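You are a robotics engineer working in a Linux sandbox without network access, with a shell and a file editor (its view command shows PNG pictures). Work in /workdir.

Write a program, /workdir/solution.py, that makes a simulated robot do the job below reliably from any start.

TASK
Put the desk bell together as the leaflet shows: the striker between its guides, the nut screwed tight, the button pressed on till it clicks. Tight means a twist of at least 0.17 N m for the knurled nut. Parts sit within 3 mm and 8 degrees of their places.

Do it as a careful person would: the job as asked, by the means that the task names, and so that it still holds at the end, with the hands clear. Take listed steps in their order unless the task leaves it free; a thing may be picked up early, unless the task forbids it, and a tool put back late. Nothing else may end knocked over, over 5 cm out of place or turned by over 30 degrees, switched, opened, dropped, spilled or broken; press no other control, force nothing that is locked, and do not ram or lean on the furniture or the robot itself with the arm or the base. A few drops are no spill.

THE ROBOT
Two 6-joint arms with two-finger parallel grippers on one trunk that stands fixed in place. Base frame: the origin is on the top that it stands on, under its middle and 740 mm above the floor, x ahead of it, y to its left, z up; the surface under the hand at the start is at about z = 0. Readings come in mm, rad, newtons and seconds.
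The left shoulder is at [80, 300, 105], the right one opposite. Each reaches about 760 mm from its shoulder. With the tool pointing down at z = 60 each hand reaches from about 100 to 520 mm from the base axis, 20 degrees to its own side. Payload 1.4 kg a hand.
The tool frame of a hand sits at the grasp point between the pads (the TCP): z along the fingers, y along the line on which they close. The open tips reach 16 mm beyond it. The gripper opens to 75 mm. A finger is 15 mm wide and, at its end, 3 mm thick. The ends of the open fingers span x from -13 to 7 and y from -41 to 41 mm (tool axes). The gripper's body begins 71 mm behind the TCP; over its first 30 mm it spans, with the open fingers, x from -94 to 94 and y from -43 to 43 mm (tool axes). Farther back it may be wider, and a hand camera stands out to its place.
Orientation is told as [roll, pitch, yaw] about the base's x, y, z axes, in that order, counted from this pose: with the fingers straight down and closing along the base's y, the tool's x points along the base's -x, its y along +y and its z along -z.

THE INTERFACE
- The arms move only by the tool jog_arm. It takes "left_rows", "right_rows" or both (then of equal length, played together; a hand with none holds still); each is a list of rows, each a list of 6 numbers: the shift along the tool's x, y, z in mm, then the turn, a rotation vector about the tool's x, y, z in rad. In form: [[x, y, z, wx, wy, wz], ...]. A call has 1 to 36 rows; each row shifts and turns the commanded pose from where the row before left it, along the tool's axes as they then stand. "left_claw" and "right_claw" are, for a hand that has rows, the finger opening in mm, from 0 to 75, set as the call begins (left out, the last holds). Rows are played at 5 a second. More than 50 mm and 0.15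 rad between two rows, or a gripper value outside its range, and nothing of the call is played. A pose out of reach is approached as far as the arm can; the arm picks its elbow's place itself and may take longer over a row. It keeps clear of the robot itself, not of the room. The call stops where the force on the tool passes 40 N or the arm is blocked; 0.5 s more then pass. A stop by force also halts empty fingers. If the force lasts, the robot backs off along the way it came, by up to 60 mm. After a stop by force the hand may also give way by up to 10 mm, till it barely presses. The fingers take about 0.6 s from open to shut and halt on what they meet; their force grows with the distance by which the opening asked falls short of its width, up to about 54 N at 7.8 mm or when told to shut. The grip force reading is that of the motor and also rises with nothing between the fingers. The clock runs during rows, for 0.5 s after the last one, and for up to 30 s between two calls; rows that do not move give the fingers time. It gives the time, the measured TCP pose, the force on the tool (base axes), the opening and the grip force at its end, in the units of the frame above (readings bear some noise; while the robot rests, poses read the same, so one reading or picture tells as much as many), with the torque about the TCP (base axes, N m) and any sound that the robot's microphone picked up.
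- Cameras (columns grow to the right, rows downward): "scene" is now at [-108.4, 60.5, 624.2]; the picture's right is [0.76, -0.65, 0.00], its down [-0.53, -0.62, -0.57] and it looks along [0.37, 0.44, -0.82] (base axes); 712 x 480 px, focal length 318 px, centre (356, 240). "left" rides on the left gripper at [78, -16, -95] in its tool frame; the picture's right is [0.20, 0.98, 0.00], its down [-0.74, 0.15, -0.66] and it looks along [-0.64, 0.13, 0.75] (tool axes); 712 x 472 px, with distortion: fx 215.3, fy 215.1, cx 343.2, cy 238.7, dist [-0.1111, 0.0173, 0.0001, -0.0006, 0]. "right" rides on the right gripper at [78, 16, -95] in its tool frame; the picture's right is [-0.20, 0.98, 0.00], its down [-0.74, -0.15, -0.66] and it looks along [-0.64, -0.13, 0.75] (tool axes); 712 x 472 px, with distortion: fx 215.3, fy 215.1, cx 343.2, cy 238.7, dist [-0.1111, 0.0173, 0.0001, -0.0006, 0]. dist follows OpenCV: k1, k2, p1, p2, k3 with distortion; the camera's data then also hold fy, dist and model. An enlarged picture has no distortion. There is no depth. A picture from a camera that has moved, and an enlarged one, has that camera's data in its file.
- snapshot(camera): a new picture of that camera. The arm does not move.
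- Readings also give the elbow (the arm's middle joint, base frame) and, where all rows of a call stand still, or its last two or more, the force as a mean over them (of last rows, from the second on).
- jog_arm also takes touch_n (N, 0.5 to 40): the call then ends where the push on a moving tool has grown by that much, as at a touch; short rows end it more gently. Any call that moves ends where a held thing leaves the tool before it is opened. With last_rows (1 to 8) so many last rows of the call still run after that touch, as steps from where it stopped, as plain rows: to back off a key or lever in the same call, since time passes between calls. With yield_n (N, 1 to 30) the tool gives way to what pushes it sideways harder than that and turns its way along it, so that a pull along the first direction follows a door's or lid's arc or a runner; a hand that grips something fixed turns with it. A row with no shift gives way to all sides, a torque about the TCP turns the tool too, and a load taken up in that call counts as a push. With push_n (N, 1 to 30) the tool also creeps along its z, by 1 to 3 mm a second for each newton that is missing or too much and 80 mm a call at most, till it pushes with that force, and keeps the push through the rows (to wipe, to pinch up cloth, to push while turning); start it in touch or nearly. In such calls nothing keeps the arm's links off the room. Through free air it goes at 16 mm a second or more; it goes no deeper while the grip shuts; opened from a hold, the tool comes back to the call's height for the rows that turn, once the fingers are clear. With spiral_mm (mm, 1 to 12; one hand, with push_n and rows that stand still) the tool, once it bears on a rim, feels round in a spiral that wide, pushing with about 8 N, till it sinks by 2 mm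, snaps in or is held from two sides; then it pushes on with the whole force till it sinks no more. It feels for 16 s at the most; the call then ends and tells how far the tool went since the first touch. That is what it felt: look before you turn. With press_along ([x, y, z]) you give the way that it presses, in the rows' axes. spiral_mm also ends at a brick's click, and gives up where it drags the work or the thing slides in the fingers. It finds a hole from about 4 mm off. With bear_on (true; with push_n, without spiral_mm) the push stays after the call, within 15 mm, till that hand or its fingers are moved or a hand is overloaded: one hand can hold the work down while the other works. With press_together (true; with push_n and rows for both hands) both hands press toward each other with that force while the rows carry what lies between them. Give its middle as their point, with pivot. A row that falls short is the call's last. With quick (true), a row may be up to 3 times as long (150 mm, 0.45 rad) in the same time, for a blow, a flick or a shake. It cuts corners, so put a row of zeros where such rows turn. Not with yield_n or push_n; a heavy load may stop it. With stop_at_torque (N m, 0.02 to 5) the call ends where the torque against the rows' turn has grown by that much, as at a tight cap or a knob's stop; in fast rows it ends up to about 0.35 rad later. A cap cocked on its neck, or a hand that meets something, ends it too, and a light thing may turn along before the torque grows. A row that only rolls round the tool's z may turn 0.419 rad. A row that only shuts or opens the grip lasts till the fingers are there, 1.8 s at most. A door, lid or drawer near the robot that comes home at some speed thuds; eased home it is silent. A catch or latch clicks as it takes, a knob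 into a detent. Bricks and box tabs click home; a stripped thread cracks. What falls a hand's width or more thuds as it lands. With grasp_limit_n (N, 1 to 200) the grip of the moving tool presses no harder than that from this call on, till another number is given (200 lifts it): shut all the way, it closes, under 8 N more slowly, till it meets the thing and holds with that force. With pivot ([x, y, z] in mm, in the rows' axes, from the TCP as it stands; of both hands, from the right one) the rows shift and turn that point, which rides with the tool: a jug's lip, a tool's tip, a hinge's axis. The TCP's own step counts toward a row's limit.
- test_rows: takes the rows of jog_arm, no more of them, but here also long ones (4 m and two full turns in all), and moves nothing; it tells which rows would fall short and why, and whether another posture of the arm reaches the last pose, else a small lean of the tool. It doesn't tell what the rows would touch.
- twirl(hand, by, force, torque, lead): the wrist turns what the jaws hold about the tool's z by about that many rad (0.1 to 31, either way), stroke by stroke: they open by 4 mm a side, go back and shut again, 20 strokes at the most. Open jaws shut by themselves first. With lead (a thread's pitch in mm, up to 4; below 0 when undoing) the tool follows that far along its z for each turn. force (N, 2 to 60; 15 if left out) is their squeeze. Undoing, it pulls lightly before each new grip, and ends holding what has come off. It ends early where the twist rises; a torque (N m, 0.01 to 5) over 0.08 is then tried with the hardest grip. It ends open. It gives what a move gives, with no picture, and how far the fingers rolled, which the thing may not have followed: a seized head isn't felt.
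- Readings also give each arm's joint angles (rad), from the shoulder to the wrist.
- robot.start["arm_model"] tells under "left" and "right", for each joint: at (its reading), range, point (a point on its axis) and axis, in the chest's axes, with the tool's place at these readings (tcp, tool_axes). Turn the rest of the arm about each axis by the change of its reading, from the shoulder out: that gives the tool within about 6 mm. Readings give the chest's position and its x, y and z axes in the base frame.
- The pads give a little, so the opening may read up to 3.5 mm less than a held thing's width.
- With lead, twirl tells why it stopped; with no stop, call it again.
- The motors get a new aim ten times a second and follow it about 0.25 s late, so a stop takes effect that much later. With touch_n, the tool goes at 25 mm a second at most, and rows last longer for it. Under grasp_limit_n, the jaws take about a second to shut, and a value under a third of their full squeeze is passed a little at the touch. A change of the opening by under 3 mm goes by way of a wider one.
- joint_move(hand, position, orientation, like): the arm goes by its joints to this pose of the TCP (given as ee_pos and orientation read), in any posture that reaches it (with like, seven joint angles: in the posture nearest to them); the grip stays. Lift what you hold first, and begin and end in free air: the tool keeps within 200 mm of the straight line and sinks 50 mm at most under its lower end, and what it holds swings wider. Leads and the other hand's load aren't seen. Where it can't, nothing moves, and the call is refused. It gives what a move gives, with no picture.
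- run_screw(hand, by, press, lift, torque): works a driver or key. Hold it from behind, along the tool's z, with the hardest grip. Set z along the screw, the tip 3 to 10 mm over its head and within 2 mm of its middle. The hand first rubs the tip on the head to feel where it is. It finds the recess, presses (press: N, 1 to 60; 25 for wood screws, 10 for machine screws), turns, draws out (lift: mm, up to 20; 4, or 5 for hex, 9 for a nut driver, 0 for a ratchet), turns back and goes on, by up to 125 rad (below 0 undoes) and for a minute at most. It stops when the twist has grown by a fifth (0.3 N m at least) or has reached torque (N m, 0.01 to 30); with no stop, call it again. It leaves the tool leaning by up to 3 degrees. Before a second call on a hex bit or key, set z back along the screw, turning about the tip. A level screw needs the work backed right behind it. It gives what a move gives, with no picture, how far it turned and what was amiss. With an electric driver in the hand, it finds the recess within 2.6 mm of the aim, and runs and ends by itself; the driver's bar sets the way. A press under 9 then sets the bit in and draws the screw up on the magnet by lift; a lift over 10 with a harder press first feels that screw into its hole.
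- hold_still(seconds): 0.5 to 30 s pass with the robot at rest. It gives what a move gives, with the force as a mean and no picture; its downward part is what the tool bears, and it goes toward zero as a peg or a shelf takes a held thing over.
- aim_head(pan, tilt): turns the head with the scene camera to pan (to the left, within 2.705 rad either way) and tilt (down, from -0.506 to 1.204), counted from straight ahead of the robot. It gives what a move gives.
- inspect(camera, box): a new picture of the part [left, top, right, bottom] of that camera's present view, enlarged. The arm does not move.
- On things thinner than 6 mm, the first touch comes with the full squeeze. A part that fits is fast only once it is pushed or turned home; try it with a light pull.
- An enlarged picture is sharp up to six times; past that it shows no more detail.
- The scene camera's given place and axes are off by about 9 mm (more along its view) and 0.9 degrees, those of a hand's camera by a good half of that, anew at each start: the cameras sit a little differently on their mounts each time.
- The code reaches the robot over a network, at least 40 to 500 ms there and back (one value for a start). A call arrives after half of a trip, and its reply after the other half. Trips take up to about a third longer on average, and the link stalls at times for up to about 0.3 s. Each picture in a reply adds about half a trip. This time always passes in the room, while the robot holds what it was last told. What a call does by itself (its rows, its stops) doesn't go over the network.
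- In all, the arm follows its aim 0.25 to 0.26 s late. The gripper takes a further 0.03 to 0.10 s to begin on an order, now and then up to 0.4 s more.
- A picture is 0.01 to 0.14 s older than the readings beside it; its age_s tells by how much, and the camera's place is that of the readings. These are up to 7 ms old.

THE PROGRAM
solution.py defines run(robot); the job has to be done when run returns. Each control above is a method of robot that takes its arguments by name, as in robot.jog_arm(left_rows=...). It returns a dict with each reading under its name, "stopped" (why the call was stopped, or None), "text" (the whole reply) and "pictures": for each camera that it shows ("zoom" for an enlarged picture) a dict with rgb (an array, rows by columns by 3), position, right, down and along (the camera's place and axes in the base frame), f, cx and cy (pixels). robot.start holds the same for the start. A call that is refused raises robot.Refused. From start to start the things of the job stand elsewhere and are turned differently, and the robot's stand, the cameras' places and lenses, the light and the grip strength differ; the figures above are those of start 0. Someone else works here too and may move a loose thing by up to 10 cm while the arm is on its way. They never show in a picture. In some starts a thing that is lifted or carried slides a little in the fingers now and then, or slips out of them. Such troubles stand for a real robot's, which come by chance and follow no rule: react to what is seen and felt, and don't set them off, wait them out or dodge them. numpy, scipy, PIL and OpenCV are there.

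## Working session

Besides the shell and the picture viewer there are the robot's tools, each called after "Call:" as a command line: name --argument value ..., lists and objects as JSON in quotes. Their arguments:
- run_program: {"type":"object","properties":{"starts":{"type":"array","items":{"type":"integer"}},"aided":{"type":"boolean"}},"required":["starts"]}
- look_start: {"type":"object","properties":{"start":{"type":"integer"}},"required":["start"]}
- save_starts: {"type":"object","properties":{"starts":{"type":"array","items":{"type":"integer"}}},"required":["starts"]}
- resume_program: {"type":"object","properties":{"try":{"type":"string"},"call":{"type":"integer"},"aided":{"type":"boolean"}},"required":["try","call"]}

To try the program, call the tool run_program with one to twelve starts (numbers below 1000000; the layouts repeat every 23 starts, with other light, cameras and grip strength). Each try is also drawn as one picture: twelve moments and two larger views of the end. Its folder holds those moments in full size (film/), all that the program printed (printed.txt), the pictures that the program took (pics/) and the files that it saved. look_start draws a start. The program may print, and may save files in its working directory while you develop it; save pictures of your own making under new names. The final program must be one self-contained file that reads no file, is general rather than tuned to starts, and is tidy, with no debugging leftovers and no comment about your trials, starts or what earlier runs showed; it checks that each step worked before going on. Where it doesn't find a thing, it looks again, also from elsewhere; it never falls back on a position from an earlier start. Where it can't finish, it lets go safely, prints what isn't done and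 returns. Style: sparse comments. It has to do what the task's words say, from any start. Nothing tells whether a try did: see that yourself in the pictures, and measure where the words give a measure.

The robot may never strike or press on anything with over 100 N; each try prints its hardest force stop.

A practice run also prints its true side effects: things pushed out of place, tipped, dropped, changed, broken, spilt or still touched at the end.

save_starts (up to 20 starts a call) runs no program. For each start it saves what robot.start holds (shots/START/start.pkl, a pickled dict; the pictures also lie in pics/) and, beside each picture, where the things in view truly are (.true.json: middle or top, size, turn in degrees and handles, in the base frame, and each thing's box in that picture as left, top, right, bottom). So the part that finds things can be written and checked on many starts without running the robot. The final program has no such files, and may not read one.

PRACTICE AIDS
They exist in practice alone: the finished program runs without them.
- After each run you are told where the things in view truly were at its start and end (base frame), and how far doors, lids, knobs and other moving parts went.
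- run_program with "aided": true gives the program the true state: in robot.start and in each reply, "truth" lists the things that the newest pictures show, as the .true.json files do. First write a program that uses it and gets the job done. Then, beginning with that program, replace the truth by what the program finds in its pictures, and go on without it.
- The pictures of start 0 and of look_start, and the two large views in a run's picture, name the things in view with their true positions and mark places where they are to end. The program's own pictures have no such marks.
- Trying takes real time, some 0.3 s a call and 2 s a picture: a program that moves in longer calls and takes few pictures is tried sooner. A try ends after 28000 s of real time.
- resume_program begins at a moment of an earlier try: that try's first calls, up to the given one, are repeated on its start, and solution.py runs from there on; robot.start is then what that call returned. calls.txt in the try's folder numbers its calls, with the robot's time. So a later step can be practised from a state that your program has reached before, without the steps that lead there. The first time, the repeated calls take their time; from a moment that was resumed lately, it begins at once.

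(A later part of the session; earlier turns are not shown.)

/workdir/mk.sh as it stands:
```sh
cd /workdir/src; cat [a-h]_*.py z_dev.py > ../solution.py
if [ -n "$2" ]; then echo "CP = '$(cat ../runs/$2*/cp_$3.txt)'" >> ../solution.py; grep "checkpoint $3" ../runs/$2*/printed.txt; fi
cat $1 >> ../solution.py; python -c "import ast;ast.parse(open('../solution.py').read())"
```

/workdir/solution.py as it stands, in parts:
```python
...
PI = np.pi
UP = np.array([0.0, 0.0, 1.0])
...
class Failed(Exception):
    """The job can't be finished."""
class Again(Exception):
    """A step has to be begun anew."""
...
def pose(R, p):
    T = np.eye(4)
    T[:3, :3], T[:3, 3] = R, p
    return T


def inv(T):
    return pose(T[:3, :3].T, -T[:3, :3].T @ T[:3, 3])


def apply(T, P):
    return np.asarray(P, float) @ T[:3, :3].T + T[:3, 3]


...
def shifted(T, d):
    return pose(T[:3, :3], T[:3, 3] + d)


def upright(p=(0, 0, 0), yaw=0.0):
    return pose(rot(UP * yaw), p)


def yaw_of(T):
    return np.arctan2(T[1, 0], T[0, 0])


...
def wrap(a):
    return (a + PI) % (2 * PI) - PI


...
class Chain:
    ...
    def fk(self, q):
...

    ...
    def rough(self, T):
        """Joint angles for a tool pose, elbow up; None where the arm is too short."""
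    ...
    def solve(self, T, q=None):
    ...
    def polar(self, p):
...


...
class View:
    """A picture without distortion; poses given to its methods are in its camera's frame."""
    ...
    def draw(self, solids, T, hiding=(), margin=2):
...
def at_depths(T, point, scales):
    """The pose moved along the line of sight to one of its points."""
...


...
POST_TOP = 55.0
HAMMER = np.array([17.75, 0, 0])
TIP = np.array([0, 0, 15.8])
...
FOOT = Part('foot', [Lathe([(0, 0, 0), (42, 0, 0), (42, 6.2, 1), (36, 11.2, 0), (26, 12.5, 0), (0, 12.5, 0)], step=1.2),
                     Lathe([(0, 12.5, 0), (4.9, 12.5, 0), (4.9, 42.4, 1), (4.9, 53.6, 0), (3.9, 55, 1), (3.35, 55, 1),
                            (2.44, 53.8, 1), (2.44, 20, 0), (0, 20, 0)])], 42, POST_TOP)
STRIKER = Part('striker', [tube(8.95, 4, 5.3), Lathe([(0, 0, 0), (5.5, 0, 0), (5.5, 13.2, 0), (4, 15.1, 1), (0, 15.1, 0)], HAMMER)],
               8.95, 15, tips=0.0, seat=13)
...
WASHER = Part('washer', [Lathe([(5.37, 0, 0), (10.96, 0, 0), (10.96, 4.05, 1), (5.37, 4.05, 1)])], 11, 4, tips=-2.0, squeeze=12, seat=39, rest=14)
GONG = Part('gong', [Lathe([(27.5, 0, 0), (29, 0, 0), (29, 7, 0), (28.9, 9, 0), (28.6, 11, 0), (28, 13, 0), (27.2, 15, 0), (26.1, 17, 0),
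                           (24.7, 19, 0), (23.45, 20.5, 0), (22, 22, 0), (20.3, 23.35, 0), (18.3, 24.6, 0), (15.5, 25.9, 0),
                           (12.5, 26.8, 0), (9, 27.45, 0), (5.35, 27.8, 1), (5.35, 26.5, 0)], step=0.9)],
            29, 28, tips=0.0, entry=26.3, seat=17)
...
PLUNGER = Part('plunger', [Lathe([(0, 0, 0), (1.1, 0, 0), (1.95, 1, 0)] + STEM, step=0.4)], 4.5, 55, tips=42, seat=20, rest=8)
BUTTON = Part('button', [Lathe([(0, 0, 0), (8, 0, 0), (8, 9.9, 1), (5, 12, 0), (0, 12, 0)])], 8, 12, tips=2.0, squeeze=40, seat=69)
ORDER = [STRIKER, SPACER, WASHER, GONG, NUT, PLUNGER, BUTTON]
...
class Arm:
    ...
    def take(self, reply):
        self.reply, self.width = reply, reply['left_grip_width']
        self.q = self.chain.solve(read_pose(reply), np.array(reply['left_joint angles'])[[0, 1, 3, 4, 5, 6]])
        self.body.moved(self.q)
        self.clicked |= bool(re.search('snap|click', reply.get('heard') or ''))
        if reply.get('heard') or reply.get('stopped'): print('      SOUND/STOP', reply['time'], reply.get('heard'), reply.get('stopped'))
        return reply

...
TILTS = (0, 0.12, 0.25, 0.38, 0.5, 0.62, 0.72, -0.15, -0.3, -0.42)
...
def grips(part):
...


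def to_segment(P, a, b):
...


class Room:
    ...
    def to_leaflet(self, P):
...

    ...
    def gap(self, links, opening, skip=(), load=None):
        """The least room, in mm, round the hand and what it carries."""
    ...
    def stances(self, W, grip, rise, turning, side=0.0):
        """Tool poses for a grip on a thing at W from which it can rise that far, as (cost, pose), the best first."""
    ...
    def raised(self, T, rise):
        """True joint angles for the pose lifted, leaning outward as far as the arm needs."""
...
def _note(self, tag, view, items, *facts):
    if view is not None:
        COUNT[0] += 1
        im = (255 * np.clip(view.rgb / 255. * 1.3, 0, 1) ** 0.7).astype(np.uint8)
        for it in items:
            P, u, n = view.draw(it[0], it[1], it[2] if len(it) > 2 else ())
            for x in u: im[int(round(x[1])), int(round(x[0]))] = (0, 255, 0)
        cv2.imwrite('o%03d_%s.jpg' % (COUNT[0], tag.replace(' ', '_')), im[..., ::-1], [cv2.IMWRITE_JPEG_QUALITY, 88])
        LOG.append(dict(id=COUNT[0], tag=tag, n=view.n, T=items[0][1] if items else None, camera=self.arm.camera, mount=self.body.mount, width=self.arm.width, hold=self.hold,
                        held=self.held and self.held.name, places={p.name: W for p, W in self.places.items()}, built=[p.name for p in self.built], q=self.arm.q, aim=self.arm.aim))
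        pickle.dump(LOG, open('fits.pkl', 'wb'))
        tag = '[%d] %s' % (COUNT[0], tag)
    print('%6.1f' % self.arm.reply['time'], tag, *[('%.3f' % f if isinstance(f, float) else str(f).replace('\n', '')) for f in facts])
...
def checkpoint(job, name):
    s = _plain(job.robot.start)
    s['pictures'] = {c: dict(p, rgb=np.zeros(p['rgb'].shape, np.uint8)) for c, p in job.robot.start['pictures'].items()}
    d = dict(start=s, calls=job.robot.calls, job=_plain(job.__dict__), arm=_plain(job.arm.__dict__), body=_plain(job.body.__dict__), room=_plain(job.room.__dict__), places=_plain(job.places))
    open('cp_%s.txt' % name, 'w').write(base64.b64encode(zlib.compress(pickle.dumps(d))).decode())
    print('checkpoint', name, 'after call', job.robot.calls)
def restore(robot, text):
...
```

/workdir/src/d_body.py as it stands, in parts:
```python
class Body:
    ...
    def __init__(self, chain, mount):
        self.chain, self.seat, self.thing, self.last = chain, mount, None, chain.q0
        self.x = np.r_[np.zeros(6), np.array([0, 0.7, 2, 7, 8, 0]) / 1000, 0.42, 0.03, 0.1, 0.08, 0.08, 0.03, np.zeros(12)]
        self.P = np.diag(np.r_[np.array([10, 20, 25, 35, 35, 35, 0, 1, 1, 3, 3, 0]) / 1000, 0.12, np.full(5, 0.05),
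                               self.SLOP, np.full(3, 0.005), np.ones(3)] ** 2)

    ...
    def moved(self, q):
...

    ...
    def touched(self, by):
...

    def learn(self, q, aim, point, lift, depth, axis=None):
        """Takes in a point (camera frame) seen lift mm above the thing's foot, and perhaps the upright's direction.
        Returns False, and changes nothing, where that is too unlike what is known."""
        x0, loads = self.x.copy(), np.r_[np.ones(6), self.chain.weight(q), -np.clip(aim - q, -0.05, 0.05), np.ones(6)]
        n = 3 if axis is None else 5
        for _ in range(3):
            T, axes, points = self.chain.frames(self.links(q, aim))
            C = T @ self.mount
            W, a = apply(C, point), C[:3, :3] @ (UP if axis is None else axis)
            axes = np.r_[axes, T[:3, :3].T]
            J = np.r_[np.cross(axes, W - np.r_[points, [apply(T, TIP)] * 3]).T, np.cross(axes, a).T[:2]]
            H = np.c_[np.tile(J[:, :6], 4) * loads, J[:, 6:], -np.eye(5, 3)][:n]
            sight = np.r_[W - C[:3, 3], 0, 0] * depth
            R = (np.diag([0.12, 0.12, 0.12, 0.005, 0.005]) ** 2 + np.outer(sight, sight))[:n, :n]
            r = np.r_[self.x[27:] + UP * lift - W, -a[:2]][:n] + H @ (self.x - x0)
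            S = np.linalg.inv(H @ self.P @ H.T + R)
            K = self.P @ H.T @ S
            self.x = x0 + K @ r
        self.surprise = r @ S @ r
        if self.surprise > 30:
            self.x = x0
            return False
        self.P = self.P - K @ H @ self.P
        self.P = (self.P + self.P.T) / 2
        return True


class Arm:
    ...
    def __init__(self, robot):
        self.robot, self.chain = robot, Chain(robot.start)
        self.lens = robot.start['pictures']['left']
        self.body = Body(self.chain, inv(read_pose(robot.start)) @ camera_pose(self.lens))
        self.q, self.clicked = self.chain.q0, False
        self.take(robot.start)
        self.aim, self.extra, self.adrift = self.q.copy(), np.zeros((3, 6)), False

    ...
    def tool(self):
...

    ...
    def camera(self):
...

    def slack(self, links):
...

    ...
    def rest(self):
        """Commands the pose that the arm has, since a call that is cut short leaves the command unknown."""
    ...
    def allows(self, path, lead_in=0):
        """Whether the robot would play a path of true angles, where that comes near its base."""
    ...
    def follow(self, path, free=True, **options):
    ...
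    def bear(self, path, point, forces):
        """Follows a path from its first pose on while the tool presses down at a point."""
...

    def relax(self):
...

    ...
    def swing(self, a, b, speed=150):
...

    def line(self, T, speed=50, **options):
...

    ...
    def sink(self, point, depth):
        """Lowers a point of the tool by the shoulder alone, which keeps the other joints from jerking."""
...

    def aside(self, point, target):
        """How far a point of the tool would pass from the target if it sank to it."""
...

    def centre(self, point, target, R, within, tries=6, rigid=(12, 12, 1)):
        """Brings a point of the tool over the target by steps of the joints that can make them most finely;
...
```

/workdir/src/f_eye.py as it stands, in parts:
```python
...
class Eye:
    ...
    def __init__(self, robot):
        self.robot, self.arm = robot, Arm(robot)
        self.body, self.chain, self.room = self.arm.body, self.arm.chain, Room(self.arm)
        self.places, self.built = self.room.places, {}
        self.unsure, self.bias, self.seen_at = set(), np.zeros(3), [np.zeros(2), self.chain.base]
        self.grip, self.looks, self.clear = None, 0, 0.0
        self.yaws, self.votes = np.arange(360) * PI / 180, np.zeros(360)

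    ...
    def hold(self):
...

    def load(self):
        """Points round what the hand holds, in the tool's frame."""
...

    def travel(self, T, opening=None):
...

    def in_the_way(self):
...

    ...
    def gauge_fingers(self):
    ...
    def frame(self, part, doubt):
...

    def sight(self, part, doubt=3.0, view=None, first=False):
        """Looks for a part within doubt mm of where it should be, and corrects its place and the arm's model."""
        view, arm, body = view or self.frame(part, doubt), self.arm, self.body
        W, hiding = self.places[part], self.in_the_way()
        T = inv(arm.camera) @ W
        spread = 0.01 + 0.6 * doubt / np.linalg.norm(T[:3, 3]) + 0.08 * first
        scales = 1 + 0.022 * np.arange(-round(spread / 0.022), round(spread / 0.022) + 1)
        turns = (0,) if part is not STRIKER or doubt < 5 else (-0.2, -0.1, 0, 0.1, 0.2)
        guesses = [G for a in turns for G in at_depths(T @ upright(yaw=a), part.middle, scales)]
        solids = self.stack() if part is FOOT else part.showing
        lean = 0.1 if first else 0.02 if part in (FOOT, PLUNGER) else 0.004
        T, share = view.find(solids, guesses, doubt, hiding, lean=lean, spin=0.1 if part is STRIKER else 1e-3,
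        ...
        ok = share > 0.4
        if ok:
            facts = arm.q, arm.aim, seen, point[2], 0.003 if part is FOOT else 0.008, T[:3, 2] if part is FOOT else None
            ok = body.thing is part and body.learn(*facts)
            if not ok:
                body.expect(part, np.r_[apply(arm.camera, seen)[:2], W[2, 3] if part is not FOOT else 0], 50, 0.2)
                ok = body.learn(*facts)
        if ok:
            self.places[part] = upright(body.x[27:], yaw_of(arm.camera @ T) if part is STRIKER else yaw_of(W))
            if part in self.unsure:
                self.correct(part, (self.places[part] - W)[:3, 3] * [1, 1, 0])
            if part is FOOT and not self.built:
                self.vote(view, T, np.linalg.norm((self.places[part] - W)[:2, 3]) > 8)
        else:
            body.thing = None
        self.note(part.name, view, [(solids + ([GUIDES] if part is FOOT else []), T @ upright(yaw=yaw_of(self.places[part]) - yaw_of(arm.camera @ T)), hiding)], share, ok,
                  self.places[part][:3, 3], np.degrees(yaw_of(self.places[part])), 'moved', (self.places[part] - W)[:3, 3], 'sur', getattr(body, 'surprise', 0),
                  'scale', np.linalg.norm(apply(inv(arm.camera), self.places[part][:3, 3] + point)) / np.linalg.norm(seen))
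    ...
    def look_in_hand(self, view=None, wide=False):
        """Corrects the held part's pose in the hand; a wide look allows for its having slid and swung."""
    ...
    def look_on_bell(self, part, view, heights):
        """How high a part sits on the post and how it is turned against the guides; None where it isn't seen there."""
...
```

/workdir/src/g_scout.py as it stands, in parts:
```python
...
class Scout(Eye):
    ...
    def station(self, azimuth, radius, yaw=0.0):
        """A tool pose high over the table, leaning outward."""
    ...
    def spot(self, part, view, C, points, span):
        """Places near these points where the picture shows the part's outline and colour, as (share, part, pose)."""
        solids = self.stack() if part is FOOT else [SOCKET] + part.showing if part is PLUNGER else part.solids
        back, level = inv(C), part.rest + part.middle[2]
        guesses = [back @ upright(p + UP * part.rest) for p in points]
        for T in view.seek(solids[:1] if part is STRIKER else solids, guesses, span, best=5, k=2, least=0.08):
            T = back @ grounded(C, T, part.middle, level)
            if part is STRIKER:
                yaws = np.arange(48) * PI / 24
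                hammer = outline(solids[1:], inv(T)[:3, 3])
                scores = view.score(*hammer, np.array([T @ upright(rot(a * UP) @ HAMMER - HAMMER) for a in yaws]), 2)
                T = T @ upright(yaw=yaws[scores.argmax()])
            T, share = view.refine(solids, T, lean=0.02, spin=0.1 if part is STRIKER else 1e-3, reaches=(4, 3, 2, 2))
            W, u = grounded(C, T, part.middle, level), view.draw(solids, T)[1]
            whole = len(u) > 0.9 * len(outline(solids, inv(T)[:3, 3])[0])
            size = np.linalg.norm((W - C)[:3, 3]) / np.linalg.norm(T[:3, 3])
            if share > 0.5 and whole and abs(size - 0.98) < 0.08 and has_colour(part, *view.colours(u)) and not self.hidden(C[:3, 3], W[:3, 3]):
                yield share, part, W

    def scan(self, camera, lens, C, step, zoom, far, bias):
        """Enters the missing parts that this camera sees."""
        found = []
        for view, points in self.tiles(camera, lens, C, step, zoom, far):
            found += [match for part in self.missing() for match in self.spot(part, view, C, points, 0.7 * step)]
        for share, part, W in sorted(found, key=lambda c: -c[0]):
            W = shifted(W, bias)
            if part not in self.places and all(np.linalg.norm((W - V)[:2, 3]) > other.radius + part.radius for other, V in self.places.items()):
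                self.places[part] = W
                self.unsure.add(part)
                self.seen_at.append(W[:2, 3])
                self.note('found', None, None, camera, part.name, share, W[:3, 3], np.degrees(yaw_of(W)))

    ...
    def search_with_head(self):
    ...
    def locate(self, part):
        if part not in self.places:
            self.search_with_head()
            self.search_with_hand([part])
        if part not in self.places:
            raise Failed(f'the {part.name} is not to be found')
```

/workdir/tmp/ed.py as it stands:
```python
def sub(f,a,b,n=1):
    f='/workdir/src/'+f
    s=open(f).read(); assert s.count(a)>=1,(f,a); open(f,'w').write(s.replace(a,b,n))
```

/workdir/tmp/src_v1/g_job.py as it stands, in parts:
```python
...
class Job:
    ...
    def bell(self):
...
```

```bash
cd /workdir && cat > src/h_job.py <<'EOF'


CIRCUIT = ((125, 0, 0.2), (95, 0.9, 0), (90, 1.7, 0), (100, 1.3, 0.4), (90, 0, -0.15), (95, -1.0, 0.35), (88, -1.6, 0))
GLANCES = [(95, yaw, lean) for lean in (0.1, -0.2, 0.4, -0.5) for yaw in (0, 1.3, -1.3)]


class Job(Scout):
    def attempt(self, step, *args):
        try:
            step(*args)
        except Again as why:
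            self.why = why
            self.note('AGAIN', None, None, why)
            self.back_off()
            return False
        return True

    def persist(self, step, *args):
        if not any(self.attempt(step, *args) for _ in range(8)):
            raise Failed(self.why)

    def back_off(self):
        arm = self.arm
        if self.held and arm.width < self.grip.width - 4:
            self.note('lost', None, None, self.held.name, arm.width, arm.tool[:3, 3])
            self.grip = None
        if arm.adrift:
            arm.rest()
        low = apply(arm.tool, [TIP, *self.load()])[:, 2].min()
        links = self.room.raised(arm.tool, min(85 - low, 45))
        if low < 80 and links is not None:
            arm.follow(arm.swing(arm.links, links, 60))

    def move(self, T, speed=50, free=True):
        if not self.arm.line(T, speed, free=free):
            raise Again('the arm was stopped')

    def confirm(self, part, doubt, view=None):
        """Sights a part; the step is begun anew where it has been moved."""
        was = self.places[part]
        if not (self.sight(part, doubt, view) or self.sight(part, doubt + 15)):
            self.places.pop(part)
            raise Again(f'the {part.name} is not where it was')
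        if np.linalg.norm((self.places[part] - was)[:2, 3]) > doubt + 8:
            raise Again(f'the {part.name} has moved')

    def visit(self, part, vantages):
        """Looks at a part from the first of these vantages that the arm can take."""
        self.locate(part)
        opening = min(75, 2 * part.radius + 16)
        poses = (self.vantage(self.places[part][:3, 3], *vantage, opening) for vantage in vantages)
        T = next((T for T in poses if T is not None), None)
        if T is None:
            raise Again(f'the hand can not get over the {part.name}')
        self.travel(T, opening)
        self.gauged = self.gauged or self.gauge_fingers()
        self.confirm(part, 35 if part in self.unsure else 10)

    def calibrate(self):
        """Learns the arm's errors from the foot, seen from several sides."""
        seen = sum(self.attempt(self.visit, FOOT, [vantage]) for vantage in CIRCUIT)
        for vantage in CIRCUIT:
            seen += seen < 5 and self.attempt(self.visit, FOOT, [vantage])
        self.note('body', None, None, seen, self.body.x[:27] * 1000)
        if seen < 3 or not self.gauged:
            raise Failed('the hand could not be measured against the foot')

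    def meeting(self, part):
        """The height on the bell at which a part first meets it."""
        return PLUNGER.seat + PLUNGER.height if part is BUTTON else POST_TOP

    def bell_stance(self, grip):
        part = grip.part
        rise = self.meeting(part) + 12 - part.entry - part.seat
        return grip.fits and self.room.stance(self.on_bell(part.seat), grip.level, rise, part is not STRIKER, 1.4, [FOOT, part])

    def table_stance(self, W, grip):
        on_bell = np.linalg.norm((W - self.places[FOOT])[:2, 3]) < 10
        return self.room.stance(W, grip, 28, grip.part is not STRIKER, skip=[grip.part] + [FOOT] * on_bell)

    def choose(self, options, then):
        """The best grip and tool pose on a standing part among those that also have the stance that `then` gives."""
        best = None
        for grip in options:
            if best and grip.cost > best[0]:
                break
            W = self.places[grip.part]
            put = self.room.stances(W, grip, 28, grip.part is not STRIKER) and then(grip)
            take = put and self.table_stance(W, grip)
            if take and (not best or grip.cost + take[0] + put[0] < best[0]):
                best = grip.cost + take[0] + put[0], grip, take[1]
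        return best and best[1:]

    def free_spots(self, part):
        """Clear places within the patch of table that things have stood on, those best for the arm first."""
        stood = {**{other: W[:3, 3] for other, W in self.places.items()}, **self.taken}
        patch = cv2.convexHull(np.float32([np.zeros(2), self.chain.base] + [p[:2] for p in stood.values()]))
        spots = np.array([np.r_[self.chain.base + r * np.array([np.cos(a), np.sin(a)]), 0]
                          for r in range(150, 430, 20) for a in np.arange(-1.5, 1.3, 0.08)])
        gaps = [self.room.to_leaflet(spots) - 40]
        gaps += [np.linalg.norm((spots - W[:3, 3])[:, :2], axis=1) - other.radius for other, W in self.places.items() if other is not part]
        if WASHER in stood and PLUNGER in stood:
            gaps.append(to_segment(spots, stood[WASHER], stood[PLUNGER]) - 40)
        found = [(abs(self.chain.polar(p)[0] - 270) + 3 * max(80 - gap, 0), p) for p, gap in zip(spots, np.min(gaps, 0))
                 if gap > 30 + part.radius and cv2.pointPolygonTest(patch, (p[0], p[1]), False) > 0]
        return [p for _, p in sorted(found, key=lambda c: c[0])]

    def halts(self, part):
        """Poses on the table from which a part could be taken to the bell."""
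        wanted = list(itertools.islice(filter(self.bell_stance, grips(part)), 4))
        for spot in self.free_spots(part)[:30:5]:
            options = []
            for yaw in np.arange(18) * PI / 9 if part is STRIKER else [0]:
                S = upright(spot, yaw)
                options += [(g.cost + stance[0], yaw) for g in wanted for stance in [self.table_stance(S, g)] if stance]
            for yaw in dict.fromkeys(yaw for _, yaw in sorted(options)):
                yield upright(spot, yaw)

    def ferry(self, part):
        """Moves a part that no grip can take straight to the bell."""
        options = [g for g in grips(part) if self.room.stances(self.places[part], g, 28, part is not STRIKER)]
        for S in self.halts(part) if options else ():
            plan = self.choose(options, lambda g: self.table_stance(S, g.level))
            if plan:
                self.pick(part, *plan)
                self.set_down(S)
                return True

    def set_down(self, S):
        part, stance = self.held, self.table_stance(S, self.grip)
        if not stance:
            raise Again(f'the {part.name} can not be set down there')
        S = stance[1] @ self.hold
        self.travel(shifted(S, 25 * UP) @ inv(self.hold))
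        self.check_hold()
        self.move(shifted(S, 4 * UP) @ inv(self.hold), 30)
        self.arm.sink(self.hold[:3, 3], apply(self.arm.tool, [TIP, *self.load()])[:, 2].min() + 1.5)
        W = self.arm.tool @ self.hold
        self.let_go()
        self.places[part] = upright(W[:3, 3] * [1, 1, 0], yaw_of(W))
        self.move(shifted(self.arm.tool, UP * (part.height + 12)))

    def reach_round(self, grip):
        """Lowers the open fingers round a standing part until they are lined up with it."""
        arm, part, point = self.arm, grip.part, apply(grip.pose, grip.point)
        for rise in (part.height - grip.point[2] + 13, -0.3):
            self.move(shifted(self.places[part] @ inv(grip.pose), UP * rise))
            self.confirm(part, 3)
        for _ in range(3):
            miss = apply(self.places[part], grip.point) - apply(arm.tool, point)
            across = arm.tool[:3, 1] @ (miss * [1, 1, 0])
            self.note('miss', None, None, miss, across)
            if not -(0.8 if grip.thin else 1.5) < miss[2] < 3.5:
                arm.sink(point, -miss[2] + 0.5 * np.sign(-miss[2]))
            elif abs(across) > 1.2 or np.linalg.norm(miss[:2]) > 2.5:
                R = (self.places[part] @ inv(grip.pose))[:3, :3]
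                arm.centre(point, apply(arm.tool, point) + miss * [1, 1, 0], R, 1.0, 3, (25, 25, 10 if part is STRIKER else 1))
            else:
                break
            self.confirm(part, 3)

    def pick(self, part, grip, T):
        arm = self.arm
        self.note('grip', None, None, part.name, grip.tilt, grip.width, grip.level is not grip, self.chain.rough(T))
        self.places[part] = T @ grip.pose
        links = self.room.raised(T, 55)
        self.travel(self.chain.fk(links) if links is not None else shifted(T, 28 * UP), grip.opening)
        self.confirm(part, 6)
        self.reach_round(grip)
        self.note('before', None, None, (inv(grip.pose) @ inv(arm.tool) @ self.places[part])[:3, 3])
        arm.grip(0, 6, grasp_limit_n=part.squeeze)
        self.note('shut', None, None, arm.width, arm.reply['left_gripper_force'])
        if abs(arm.width + 1 - grip.width) > 3:
            arm.grip(grip.opening)
            raise Again(f'the fingers missed the {part.name}')
        self.taken.setdefault(part, self.places[part][:3, 3])
        grip.pose, grip.level = inv(arm.tool) @ self.places.pop(part), grip
        self.grip, self.looks, self.clear, self.body.thing = grip, 0, 0.0, None
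        self.look_in_hand()
        self.move(shifted(arm.tool, 26 * UP), 40)
        self.check_hold()

    def check_hold(self, view=None):
        if self.arm.width < self.grip.width - 4 or not self.look_in_hand(view):
            raise Again(f'the {self.held.name} is not held as it was')

    def let_go(self):
        self.arm.grip(self.grip.width + 10, 2)
        self.grip = None

    def look_at_work(self, doubt=2):
        """Gives the held part's pose in the bell's frame."""
        view = self.frame(FOOT, doubt)
        self.check_hold(view)
        self.confirm(FOOT, doubt, view)
        return inv(self.places[FOOT]) @ self.arm.tool @ self.hold

    def over(self, height, turn):
        return self.on_bell(height, turn) @ inv(self.hold)

    def thread(self, part, turn):
        """Lines the held part up with the post and lowers it until it has entered."""
        arm, meet = self.arm, self.meeting(part) - part.entry
        for _ in range(4):
            self.move(self.over(meet + 5, turn), 25)
            for _ in range(4):
                self.look_at_work()
                point, target = apply(self.hold, UP * part.entry), apply(self.places[FOOT], UP * self.meeting(part))
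                miss = arm.aside(point, target)
                self.note('aside', None, None, miss, 'gap', (apply(arm.tool, point) - target)[2], 'lean', np.degrees((arm.tool @ self.hold)[:2, 2]))
                if np.linalg.norm(miss) < 0.55:
                    break
                arm.centre(point, target, self.over(meet, turn)[:3, :3], 0.4, rigid=(12, 12, 16 if part is STRIKER else 1))
                self.note('centred', None, None, arm.aside(point, target))
            arm.sink(point, (apply(arm.tool, point) - target)[2] + (9 if part is PLUNGER else 6))
            self.body.touched(0.3)
            P = self.look_at_work()
            self.note('entered', None, None, apply(P, UP * part.entry) - UP * self.meeting(part), arm.reply['left_wrist_force'])
            if apply(P, UP * part.entry)[2] < self.meeting(part) - (4.5 if part is PLUNGER else 2.2) or part is BUTTON:
                return
            if part is PLUNGER:
                eye = apply(inv(self.places[FOOT]), arm.camera[:3, 3])
                deeper = np.clip((eye[2] - POST_TOP + 0.3) / (eye[2] - P[2, 3]), 0.96, 1.04)
                self.grip.pose = self.body.mount @ at_depths(inv(self.body.mount) @ self.hold, np.zeros(3), [deeper])[0]
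        raise Again(f'the {part.name} did not go on')

    def put_on(self, part):
        arm = self.arm
        stance = self.bell_stance(self.grip)
        if not stance:
            raise Again('the bell is out of reach with this grip')
        turn = yaw_of(inv(self.places[FOOT]) @ stance[1] @ self.hold)
        self.travel(self.over(max(self.meeting(part) - part.entry, POST_TOP) + 11, turn))
        self.look_at_work(8)
        arm.clicked = False
        self.thread(part, turn)
        if part is BUTTON:
            self.press()
        elif part is not NUT:
            if part is STRIKER:
                self.move(self.over(part.seat + 10, turn), 30, False)
                P = self.look_at_work()
                self.note('yaw', None, None, np.degrees(yaw_of(P)), apply(P, [[0, 0, 0], HAMMER]))
            tips = apply(inv(self.hold), TIP)[2]
            self.move(self.over(max(part.seat - 0.5, POST_TOP + 2 - tips if part is PLUNGER else 0), turn), 30, False)
        self.body.touched(0.5)
        P = self.look_at_work()
        self.note('seated', None, None, P[:3, 3], part.seat, arm.reply['left_wrist_force'])
        if P[2, 3] > part.seat + 11 or np.linalg.norm(apply(P, UP * part.entry)[:2]) > 5:
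            raise Again(f'the {part.name} did not go down')
        self.let_go()
        self.built[part] = part.seat + 5 * (part is NUT)
        self.move(shifted(arm.tool, UP * max(10, self.meeting(part) + 8 - apply(arm.tool, TIP)[2])))

    def seat_of(self, part):
        """Height and turn of a part on the bell, or None."""
        view = self.frame(FOOT, 3)
        self.confirm(FOOT, 3, view)
        return self.look_on_bell(part, view, self.built[part] + np.array([-2, 0, 2, 4, 6]))

    def check_seat(self, part):
        """Makes sure that a part is home; one that isn't is entered as waiting again."""
        seen = FOOT in self.places and self.seat_of(part)
        for vantage in CIRCUIT:
            if seen and self.home(part, *seen):
                return
            if self.attempt(self.visit, FOOT, [vantage]):
                before, seen = seen, self.seat_of(part)
                if before and seen and not self.home(part, *seen):
                    break
        del self.built[part]
        if seen:
            self.places[part] = self.on_bell(*seen)
        raise Again(f'the {part.name} does not sit right')

    def home(self, part, height, turn):
        return abs(height - self.built[part]) < (5 if part is NUT else 2.5) and (part is not STRIKER or abs(turn) < 0.14)

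    def press(self):
        arm = self.arm
        point, start = apply(self.places[FOOT], UP * BUTTON.seat), arm.links
        for force in (6, 11, 16, 20):
            if arm.clicked:
                break
            arm.bear([start] * 3, point, [force - 2.5, force])
            self.note('press', None, None, force, arm.reply['left_wrist_force'], (inv(self.places[FOOT]) @ arm.tool @ self.hold)[:3, 3], arm.clicked)
        arm.relax()
        if not arm.clicked:
            raise Again('the button did not click')

    def sweep(self):
        """The grip on the nut and the turns about the post that give the hand its longest stroke."""
        ahead = self.chain.polar(self.places[FOOT][:3, 3])[1] + PI - yaw_of(self.places[FOOT])
        options = []
        for grip in (Grip(NUT, tilt) for tilt in TILTS):
            def free(turn):
                links = self.chain.rough(self.on_bell(NUT.seat + 1, turn) @ inv(grip.pose))
                return self.arm.slack(links) > 0.05 and links[2] > 0.55 and self.room.gap(links, 38, [FOOT]) > 0

            runs = [list(run) for ok, run in itertools.groupby(ahead + np.arange(30, -31, -1) * 0.1, free) if ok]
            options += [(len(run) - 6 * grip.cost, grip, run) for run in runs if len(run) > 4]
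        for _, grip, run in sorted(options, key=lambda o: -o[0]):
            if self.room.allows([self.on_bell(NUT.seat, turn) @ inv(grip.pose) for turn in run[::3]]):
                return grip, run[0], run[-1]
        raise Failed('the nut is out of reach')

    def arc(self, T, angles):
        return [self.chain.solve(self.on_bell(0, a) @ inv(self.places[FOOT]) @ T) for a in angles]

    def stroke(self, grip, level, angle):
        """Grips the nut and turns it, bearing on it so that the foot stays put. True once the twist is high."""
        arm, grasp, axis = self.arm, grip.pose[:3, 3], apply(self.places[FOOT], UP * level)
        miss = axis - apply(arm.tool, grasp)
        if abs(miss[2]) > 1.5:
            arm.sink(grasp, -miss[2])
        arm.centre(grasp, axis, (upright(yaw=yaw_of(arm.tool @ grip.pose)) @ inv(grip.pose))[:3, :3], 0.7, 3)
        self.note('regrip', None, None, miss, axis - apply(arm.tool, grasp))
        if abs(arm.grip(0, 5, grasp_limit_n=200) + 1 - grip.width) > 3:
            arm.grip(38)
            raise Again('the fingers missed the nut')
        path = self.arc(arm.tool, np.arange(0, -angle - 0.01, -0.1))
        arm.bear(path[:1] * 3, axis, [10, 18])
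        tight, twists = False, []
        for i in range(0, len(path) - 1, 4):
            done = arm.bear(path[i:i + 5], axis, 18)
            twists.append(arm.reply['left_ft_torque'][2])
            tight = twists[-1] > 0.42
            if tight or not done:
                break
        self.note('twists', None, None, twists, arm.reply['left_wrist_force'], arm.width)
        arm.relax()
        arm.grip(38, 2)
        self.body.touched(0.7)
        return tight

    def screw(self):
        arm, level = self.arm, NUT.seat + 1
        self.locate(FOOT)
        grip, first, last = self.sweep()
        self.note('sweep', None, None, grip.tilt, first - last)
        self.travel(self.on_bell(level + 22, first) @ inv(grip.pose), 38)
        self.confirm(FOOT, 8)
        self.move(self.on_bell(level + 1, first) @ inv(grip.pose), 30)
        for _ in range(int(50 / (first - last)) + 1):
            seen = self.seat_of(NUT)
            self.built[NUT] = seen[0] if seen else self.built[NUT]
            if self.stroke(grip, level, first - last):
                break
            self.built[NUT] = max(NUT.seat - 0.5, self.built[NUT] - 0.2 * (first - last))
            self.confirm(FOOT, 4)
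            turn = yaw_of(inv(self.places[FOOT]) @ arm.tool @ grip.pose)
            back = first - last + wrap(last - turn)
            ease = 0.5 - 0.5 * np.cos(np.linspace(0, PI, int(back / 0.09) + 4))
            arm.follow(self.arc(self.on_bell(level, turn) @ inv(grip.pose), back * ease[1:]))
        else:
            raise Failed('the nut does not get tight')
        self.built[NUT] = NUT.seat - 0.5
        self.move(shifted(arm.tool, UP * 20))
        seen = self.seat_of(NUT)
        if not seen or seen[0] > NUT.seat + 2.5:
            raise Again('the nut is not down')
        self.tight = True

    def take(self, part):
        self.locate(part)
        if part in self.unsure:
            self.visit(part, GLANCES)
        self.arm.grip(min(75, 2 * part.radius + 16), 1)
        for self.room.margin in (7, 2):
            plan = self.choose(grips(part), self.bell_stance)
            if plan:
                return self.pick(part, *plan)
            if self.ferry(part):
                raise Again(f'the {part.name} has to be gripped anew')
        raise Failed(f'the {part.name} is out of reach')

    def fit(self, part):
        if FOOT not in self.places or FOOT in self.unsure:
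            self.visit(FOOT, GLANCES)
        if part not in self.built:
            if not self.held:
                self.take(part)
            self.put_on(part)
        self.check_seat(part)
        self.done.append(part)

    def work(self):
        if not self.gauged:
            self.persist(self.search_with_head)
            self.calibrate()
            self.attempt(self.search_with_hand, ORDER)
        for part in ORDER[len(self.done):]:
            self.mark('before' + part.name)
            self.persist(self.fit, part)
            if part is NUT:
                self.persist(self.screw)

    def leave(self):
        """Sets down what the hand still holds and takes the hand clear."""
        if self.held:
            any(self.attempt(self.set_down, upright(spot, yaw_of(self.arm.tool @ self.hold))) for spot in self.free_spots(self.held)[:40:8])
        if not self.held:
            self.attempt(self.travel, self.station(self.chain.polar(self.arm.tool[:3, 3])[1], 230))
EOF
cat > tmp/e1.py <<'EOF'
from ed import sub
f='src/f_eye.py'
sub(f,"self.unsure, self.bias, self.seen_at = set(), np.zeros(3), [np.zeros(2), self.chain.base]","self.unsure, self.bias, self.taken = set(), np.zeros(3), {}\n        self.gauged, self.tight, self.done = False, False, []")
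sub(f,"def sight(self, part, doubt=3.0, view=None, first=False):","def sight(self, part, doubt=3.0, view=None):")
sub(f,"W, hiding = self.places[part], self.in_the_way()","W, hiding, first = self.places[part], self.in_the_way(), not body.sightings")
sub(f,"        if ok:\n            self.places[part] = upright(body.x[27:]","        if ok:\n            self.places[part] = upright(body.x[27:]")
f='src/d_body.py'
sub(f,"self.chain, self.seat, self.thing, self.last = chain, mount, None, chain.q0","self.chain, self.seat, self.thing, self.last, self.sightings = chain, mount, None, chain.q0, 0")
sub(f,"        self.P = (self.P + self.P.T) / 2\n","        self.P, self.sightings = (self.P + self.P.T) / 2, self.sightings + 1\n")
f='src/g_scout.py'
sub(f,"                self.seen_at.append(W[:2, 3])\n","")
sub(f,"share > 0.5 and whole","share > 0.55 and whole")
sub(f,"""        if part not in self.places:
            self.search_with_head()
""","""        if part not in self.places and self.body.sightings:
            self.scan('left', self.arm.lens, self.arm.camera, 40, 4, 330, np.zeros(3))
        if part not in self.places:
            self.search_with_head()
""")
EOF
./py tmp/e1.py
cat > src/z_dev.py <<'EOF'


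import pickle, time, base64, zlib, traceback
np.set_printoptions(precision=2, suppress=True, linewidth=200)
COUNT, LOG = [0], []
class Counting:
    def __init__(self, robot, calls=0):
        self._r, self.calls, self.zooms, self.start, self.Refused = robot, calls, 0, robot.start, robot.Refused
    def __getattr__(self, name):
        f = getattr(self._r, name)
        def g(*a, **k):
            r = f(*a, **k)
            self.calls += 1
            if r.get('heard') or r.get('stopped'): print('%6.1f' % r.get('time', 0), 'SOUND/STOP', name, r.get('heard'), r.get('stopped'))
            if name == 'inspect':
                r['pictures']['zoom']['n'] = self.zooms
                self.zooms += 1
            return r
        return g
_init = View.__init__
def _vinit(self, pic):
    _init(self, pic); self.n = pic.get('n')
View.__init__ = _vinit
def _note(self, tag, view, items, *facts):
    if view is not None:
        COUNT[0] += 1
        im = (255 * np.clip(view.rgb / 255. * 1.3, 0, 1) ** 0.7).astype(np.uint8)
        for it in items:
            P, u, n = view.draw(it[0], it[1], it[2] if len(it) > 2 else ())
            for x in u: im[int(round(x[1])), int(round(x[0]))] = (0, 255, 0)
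        cv2.imwrite('o%03d_%s.jpg' % (COUNT[0], tag.replace(' ', '_')), im[..., ::-1], [cv2.IMWRITE_JPEG_QUALITY, 88])
        LOG.append(dict(id=COUNT[0], tag=tag, n=view.n, T=items[0][1] if items else None, camera=self.arm.camera, mount=self.body.mount, width=self.arm.width, hold=self.grip and self.hold,
                        held=self.held and self.held.name, places={p.name: W for p, W in self.places.items()}, built=[p.name for p in self.built], q=self.arm.q, aim=self.arm.aim))
        pickle.dump(LOG, open('fits.pkl', 'wb'))
        tag = '[%d] %s' % (COUNT[0], tag)
    print('%6.1f' % self.arm.reply['time'], tag, *[('%.3f' % f if isinstance(f, float) else str(f).replace('\n', '')) for f in facts])
Job.note = _note
BY = {p.name: p for p in [FOOT] + ORDER}
class _P(pickle.Pickler):
    def persistent_id(self, o):
        if isinstance(o, Part): return o.name
        if isinstance(o, Counting): return 'ROBOT'
        if isinstance(o, np.ndarray) and o.ndim == 3 and o.dtype == np.uint8: return str(o.shape)
class _U(pickle.Unpickler):
    def persistent_load(self, k):
        return self.robot if k == 'ROBOT' else BY[k] if k in BY else np.zeros(eval(k), np.uint8)
    def find_class(self, m, n):
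        return globals()[n] if n in ('Job', 'Arm', 'Body', 'Chain', 'Room', 'Grip', 'Again') else super().find_class(m, n)
def _mark(job, name):
    import io, sys, types
    mod = sys.modules.get(Job.__module__)
    if mod is None or getattr(mod, 'Job', None) is not Job:
        mod = types.ModuleType('sol'); sys.modules['sol'] = mod
        for c in (Job, Arm, Body, Chain, Room, Grip, Again): c.__module__ = 'sol'; setattr(mod, c.__name__, c)
    f = io.BytesIO(); _P(f).dump((job.robot.calls, job))
    open('cp_%s.txt' % name, 'w').write(base64.b64encode(zlib.compress(f.getvalue())).decode())
    print('checkpoint', name, 'after call', job.robot.calls)
Job.mark = _mark
def restore(robot, text):
    import io
    u = _U(io.BytesIO(zlib.decompress(base64.b64decode(text)))); u.robot = Counting(robot)
    u.robot.calls, job = u.load()
    return job
EOF
cat > src/t9.py <<'EOF'
def run(robot):
    job = restore(robot, CP) if 'CP' in globals() else Job(Counting(robot))
    try:
        job.work()
        print('DONE')
    except (Failed, robot.Refused) as why:
        print('FAILED', why)
    except Exception:
        print('Error', traceback.format_exc())
    job.leave()
EOF
sh mk.sh src/t9.py 2>&1 | tail -1; sh mk.sh t9.py; ./py -c "
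import solution, pickle
from solution import *
class F:
    start=pickle.load(open('shots/0/start.pkl','rb')); Refused=KeyError
j=Job(Counting(F)); j.grip=grips(STRIKER)[0]; j.unsure.add(GONG)
import os; os.chdir('/tmp'); j.mark('x'); k=restore(F,open('cp_x.txt').read()); print(k.held is STRIKER, GONG in k.unsure, len(open('cp_x.txt').read()))
"
```

```text
cat: src/t9.py: No such file or directory
checkpoint x after call 0
True True 7792Traceback (most recent call last):
  File "/workdir/tmp/e1.py", line 3, in <module>
    sub(f,"self.unsure, self.bias, self.seen_at = set(), np.zeros(3), [np.zeros(2), self.chain.base]","self.unsure, self.bias, self.taken = set(), np.zeros(3), {}\n        self.gauged, self.tight, self.done = False, False, []")
    ~~~^^^^^^^^^^^^^^^^^^^^^^^^^^^^^^^^^^^^^^^^^^^^^^^^^^^^^^^^^^^^^^^^^^^^^^^^^^^^^^^^^^^^^^^^^^^^^^^^^^^^^^^^^^^^^^^^^^^^^^^^^^^^^^^^^^^^^^^^^^^^^^^^^^^^^^^^^^^^^^^^^^^^^^^^^^^^^^^^^^^^^^^^^^^^^^^^^^^^^^^^^^^^^^^^^^^^^^^^^^^^
  File "/workdir/tmp/ed.py", line 3, in sub
    s=open(f).read(); assert s.count(a)>=1,(f,a); open(f,'w').write(s.replace(a,b,n))
      ~~~~^^^
FileNotFoundError: [Errno 2] No such file or directory: '/workdir/src/src/f_eye.py'
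```

```bash
cd /workdir && cat tmp/ed.py; sed -i "s#'src/#'#" tmp/e1.py && ./py tmp/e1.py && sh mk.sh t9.py && grep -n "first" src/f_eye.py && python -m pyflakes solution.py 2>&1 | head
```

```text
def sub(f,a,b,n=1):
    f='/workdir/src/'+f
    s=open(f).read(); assert s.count(a)>=1,(f,a); open(f,'w').write(s.replace(a,b,n))
73:        W, hiding, first = self.places[part], self.in_the_way(), not body.sightings
75:        spread = 0.01 + 0.6 * doubt / np.linalg.norm(T[:3, 3]) + 0.08 * first
80:        lean = 0.1 if first else 0.02 if part in (FOOT, PLUNGER) else 0.004
82:                             reaches=(12, 8, 5, 3, 2, 2) if first else (6, 4, 3, 2, 2))
python3.13: No module named pyflakes
```

Call:
run_program --starts '[1,0]'

```text
start 1: the program ran to its end; ended at 91 s after 82 calls; force stops 0; side effects: none; picture: runs/039_start1/film.png
truly, at the start (base frame, mm): bell foot middle [280.0, 373.0, 28.0], turned -81.0 degrees; bell striker middle [419.0, 412.0, 8.0], turned 60.0 degrees; bell spacer middle [530.0, 391.0, 11.0], turned -171.0 degrees; bell gong middle [242.0, 221.0, 14.0], turned 153.0 degrees; bell plunger middle [578.0, 538.0, 36.0], turned -152.0 degrees; knurled nut middle [311.0, 278.0, 5.0], turned -50.0 degrees; bell button middle [144.0, 317.0, 6.0], turned -152.0 degrees; bell parts board middle [534.0, 515.0, 13.0], turned -152.0 degrees
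truly, at the end (base frame, mm): bell foot middle [328.0, 387.0, 28.0], turned -81.0 degrees; bell striker middle [419.0, 412.0, 8.0], turned 60.0 degrees; bell spacer middle [530.0, 391.0, 11.0], turned -171.0 degrees; bell gong middle [242.0, 221.0, 14.0], turned 153.0 degrees; bell plunger middle [578.0, 538.0, 36.0], turned -152.0 degrees; knurled nut middle [311.0, 278.0, 5.0], turned -50.0 degrees; bell parts board middle [534.0, 515.0, 13.0], turned -152.0 degrees; bell leaflet middle [606.0, 225.0, 133.0], turned -130.0 degrees
2.8 AGAIN the foot is not where it was
  55.9 [7] leaflet 0.581 [598.05 234.63]
  55.9 found scene foot 0.713 [321.68 388.23   0.  ] 0.000
  69.3 vote 278 0.3590777 sum 278 0.752 0.222
  69.3 [8] foot 0.746 True [321.8  388.02   0.03] -82.394 moved [ 0.13 -0.21  0.03] sur 2.629 scale 1.001
  71.9 vote 278 0.49119997 sum 278 1.243 0.341
  71.9 [9] foot 0.694 True [318.13 386.39   0.03] -82.144 moved [-3.68 -1.63  0.  ] sur 3.176 scale 1.000
  76.4 vote 279 0.40655297 sum 278 1.632 0.425
  76.4 [10] foot 0.751 True [316.9  386.66   0.01] -81.911 moved [-1.22  0.28 -0.01] sur 3.450 scale 1.000
  80.1 vote 279 0.46809992 sum 278 1.987 0.519
  80.1 [11] foot 0.727 True [316.81 386.14   0.03] -81.700 moved [-0.09 -0.52  0.01] sur 1.570 scale 1.000
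  82.8 vote 279 0.28828287 sum 278 2.231 0.564
  82.8 [12] foot 0.689 True [318.28 387.11   0.01] -81.618 moved [ 1.47  0.97 -0.02] sur 3.496 scale 1.000
  82.8 body 6 [  0.14  -6.34  -4.48  31.81   5.87  18.54   0.     0.67   2.12   7.75   7.39   0.   444.8   36.75  49.23  99.07  54.48  34.6    0.57  -0.18   0.03   0.51  -1.07   0.15   0.27  -2.16   0.37]
checkpoint beforestriker after call 78
  87.6 [13] striker 0.628 True [405.1  406.53  -0.01] 60.295 moved [-1.78 -0.67 -0.01] sur 0.317 scale 0.996
Error Traceback (most recent call last):
  File "solution.py", line 1629, in run
    job.work()
    ~~~~~~~~^^
  File "solution.py", line 1553, in work
    self.persist(self.fit, part)
    ~~~~~~~~~~~~^^^^^^^^^^^^^^^^
  File "solution.py", line 1178, in persist
    if not any(self.attempt(step, *args) for _ in range(8)):
           ~~~^^^^^^^^^^^^^^^^^^^^^^^^^^^^^^^^^^^^^^^^^^^^^
  File "solution.py", line 1178, in <genexpr>
    if not any(self.attempt(step, *args) for _ in range(8)):
               ~~~~~~~~~~~~^^^^^^^^^^^^^
  File "solution.py", line 1169, in attempt
    step(*args)
    ~~~~^^^^^^^
  File "solution.py", line 1541, in fit
    self.take(part)
    ~~~~~~~~~^^^^^^
  File "solution.py", line 1529, in take
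    plan = self.choose(grips(part), self.bell_stance)
  File "solution.py", line 1248, in choose
    take = put and self.table_stance(W, grip)
                   ~~~~~~~~~~~~~~~~~^^^^^^^^^
  File "solution.py", line 1238, in table_stance
    return self.room.stance(W, grip, 28, grip.part is not STRIKER, skip=[grip.part] + [FOOT] * on_bell)
                                                                                      ~~~~~~~^~~~~~~~~
TypeError: can't multiply sequence by non-int of type 'numpy.bool'

start 0: the program ran to its end; ended at 76 s after 53 calls; force stops 0; side effects: none; picture: runs/039_start0/film.png
truly, at the start (base frame, mm): bell foot middle [376.0, 316.0, 28.0], turned -31.0 degrees; bell striker middle [333.0, 417.0, 8.0], turned 178.0 degrees; bell spacer middle [422.0, 439.0, 11.0], turned 176.0 degrees; fibre washer middle [515.0, 464.0, 16.0], turned -131.0 degrees; bell gong middle [199.0, 180.0, 14.0], turned 120.0 degrees; bell plunger middle [581.0, 539.0, 36.0], turned -131.0 degrees; knurled nut middle [257.0, 392.0, 5.0], turned -163.0 degrees; bell button middle [155.0, 297.0, 6.0], turned 129.0 degrees; bell leaflet middle [563.0, 111.0, 133.0], turned -135.0 degrees; bell parts board middle [548.0, 502.0, 13.0], turned -131.0 degrees
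truly, at the end (base frame, mm): bell foot middle [376.0, 316.0, 28.0], turned -31.0 degrees; bell striker middle [333.0, 417.0, 8.0], turned 178.0 degrees; bell spacer middle [422.0, 439.0, 11.0], turned 176.0 degrees; fibre washer middle [515.0, 464.0, 16.0], turned -131.0 degrees; bell gong middle [199.0, 180.0, 14.0], turned 120.0 degrees; bell plunger middle [581.0, 539.0, 36.0], turned -131.0 degrees; knurled nut middle [257.0, 392.0, 5.0], turned -163.0 degrees; bell button middle [155.0, 297.0, 6.0], turned 129.0 degrees; bell parts board middle [548.0, 502.0, 13.0], turned -131.0 degrees; bell leaflet middle [563.0, 111.0, 133.0], turned -135.0 degrees
 vote 330 0.44093668 sum 330 0.735 0.142
  50.1 [5] foot 0.669 True [381.25 317.81  -0.  ] -29.735 moved [ 1.51  0.11 -0.  ] sur 1.406 scale 1.000
  53.2 vote 329 0.38986766 sum 330 1.004 0.236
  53.2 [6] foot 0.744 True [380.19 318.12  -0.01] -30.149 moved [-1.05  0.32 -0.01] sur 6.270 scale 1.000
  55.8 vote 329 0.466184 sum 330 1.413 0.340
  55.8 [7] foot 0.722 True [379.02 318.15  -0.01] -30.352 moved [-1.17  0.02  0.  ] sur 5.836 scale 0.999
  60.2 vote 329 0.35366178 sum 329 1.690 0.297
  60.2 [8] foot 0.766 True [378.66 318.05  -0.01] -30.531 moved [-0.36 -0.1  -0.  ] sur 1.360 scale 1.001
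  64.0 vote 328 0.28935528 sum 329 1.960 0.380
  64.0 [9] foot 0.734 True [378.66 318.03  -0.01] -30.650 moved [-0.01 -0.02 -0.  ] sur 2.230 scale 1.002
  66.7 vote 328 0.34644 sum 329 2.304 0.432
  66.7 [10] foot 0.733 True [380.28 318.4   -0.02] -30.791 moved [ 1.63  0.37 -0.  ] sur 3.766 scale 1.001
  66.7 body 7 [ -0.03  -4.03 -14.06 -17.39   4.5  -42.22   0.     0.57   1.78   6.3    6.96   0.   331.35  40.02  40.65 103.91  69.2   37.74   0.81  -0.12   0.24   0.92  -1.77   0.28  -0.83  -1.16   0.19]
checkpoint beforestriker after call 48
  72.3 [11] striker 0.741 True [344.46 420.53   0.01] 178.468 moved [1.89 2.22 0.01] sur 0.139 scale 1.003
Error Traceback (most recent call last):
  File "solution.py", line 1629, in run
    job.work()
    ~~~~~~~~^^
  File "solution.py", line 1553, in work
    self.persist(self.fit, part)
    ~~~~~~~~~~~~^^^^^^^^^^^^^^^^
  File "solution.py", line 1178, in persist
    if not any(self.attempt(step, *args) for _ in range(8)):
           ~~~^^^^^^^^^^^^^^^^^^^^^^^^^^^^^^^^^^^^^^^^^^^^^
  File "solution.py", line 1178, in <genexpr>
    if not any(self.attempt(step, *args) for _ in range(8)):
               ~~~~~~~~~~~~^^^^^^^^^^^^^
  File "solution.py", line 1169, in attempt
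    step(*args)
    ~~~~^^^^^^^
  File "solution.py", line 1541, in fit
    self.take(part)
    ~~~~~~~~~^^^^^^
  File "solution.py", line 1529, in take
    plan = self.choose(grips(part), self.bell_stance)
  File "solution.py", line 1248, in choose
    take = put and self.table_stance(W, grip)
                   ~~~~~~~~~~~~~~~~~^^^^^^^^^
  File "solution.py", line 1238, in table_stance
    return self.room.stance(W, grip, 28, grip.part is not STRIKER, skip=[grip.part] + [FOOT] * on_bell)
                                                                                      ~~~~~~~^~~~~~~~~
TypeError: can't multiply sequence by non-int of type 'numpy.bool'
```

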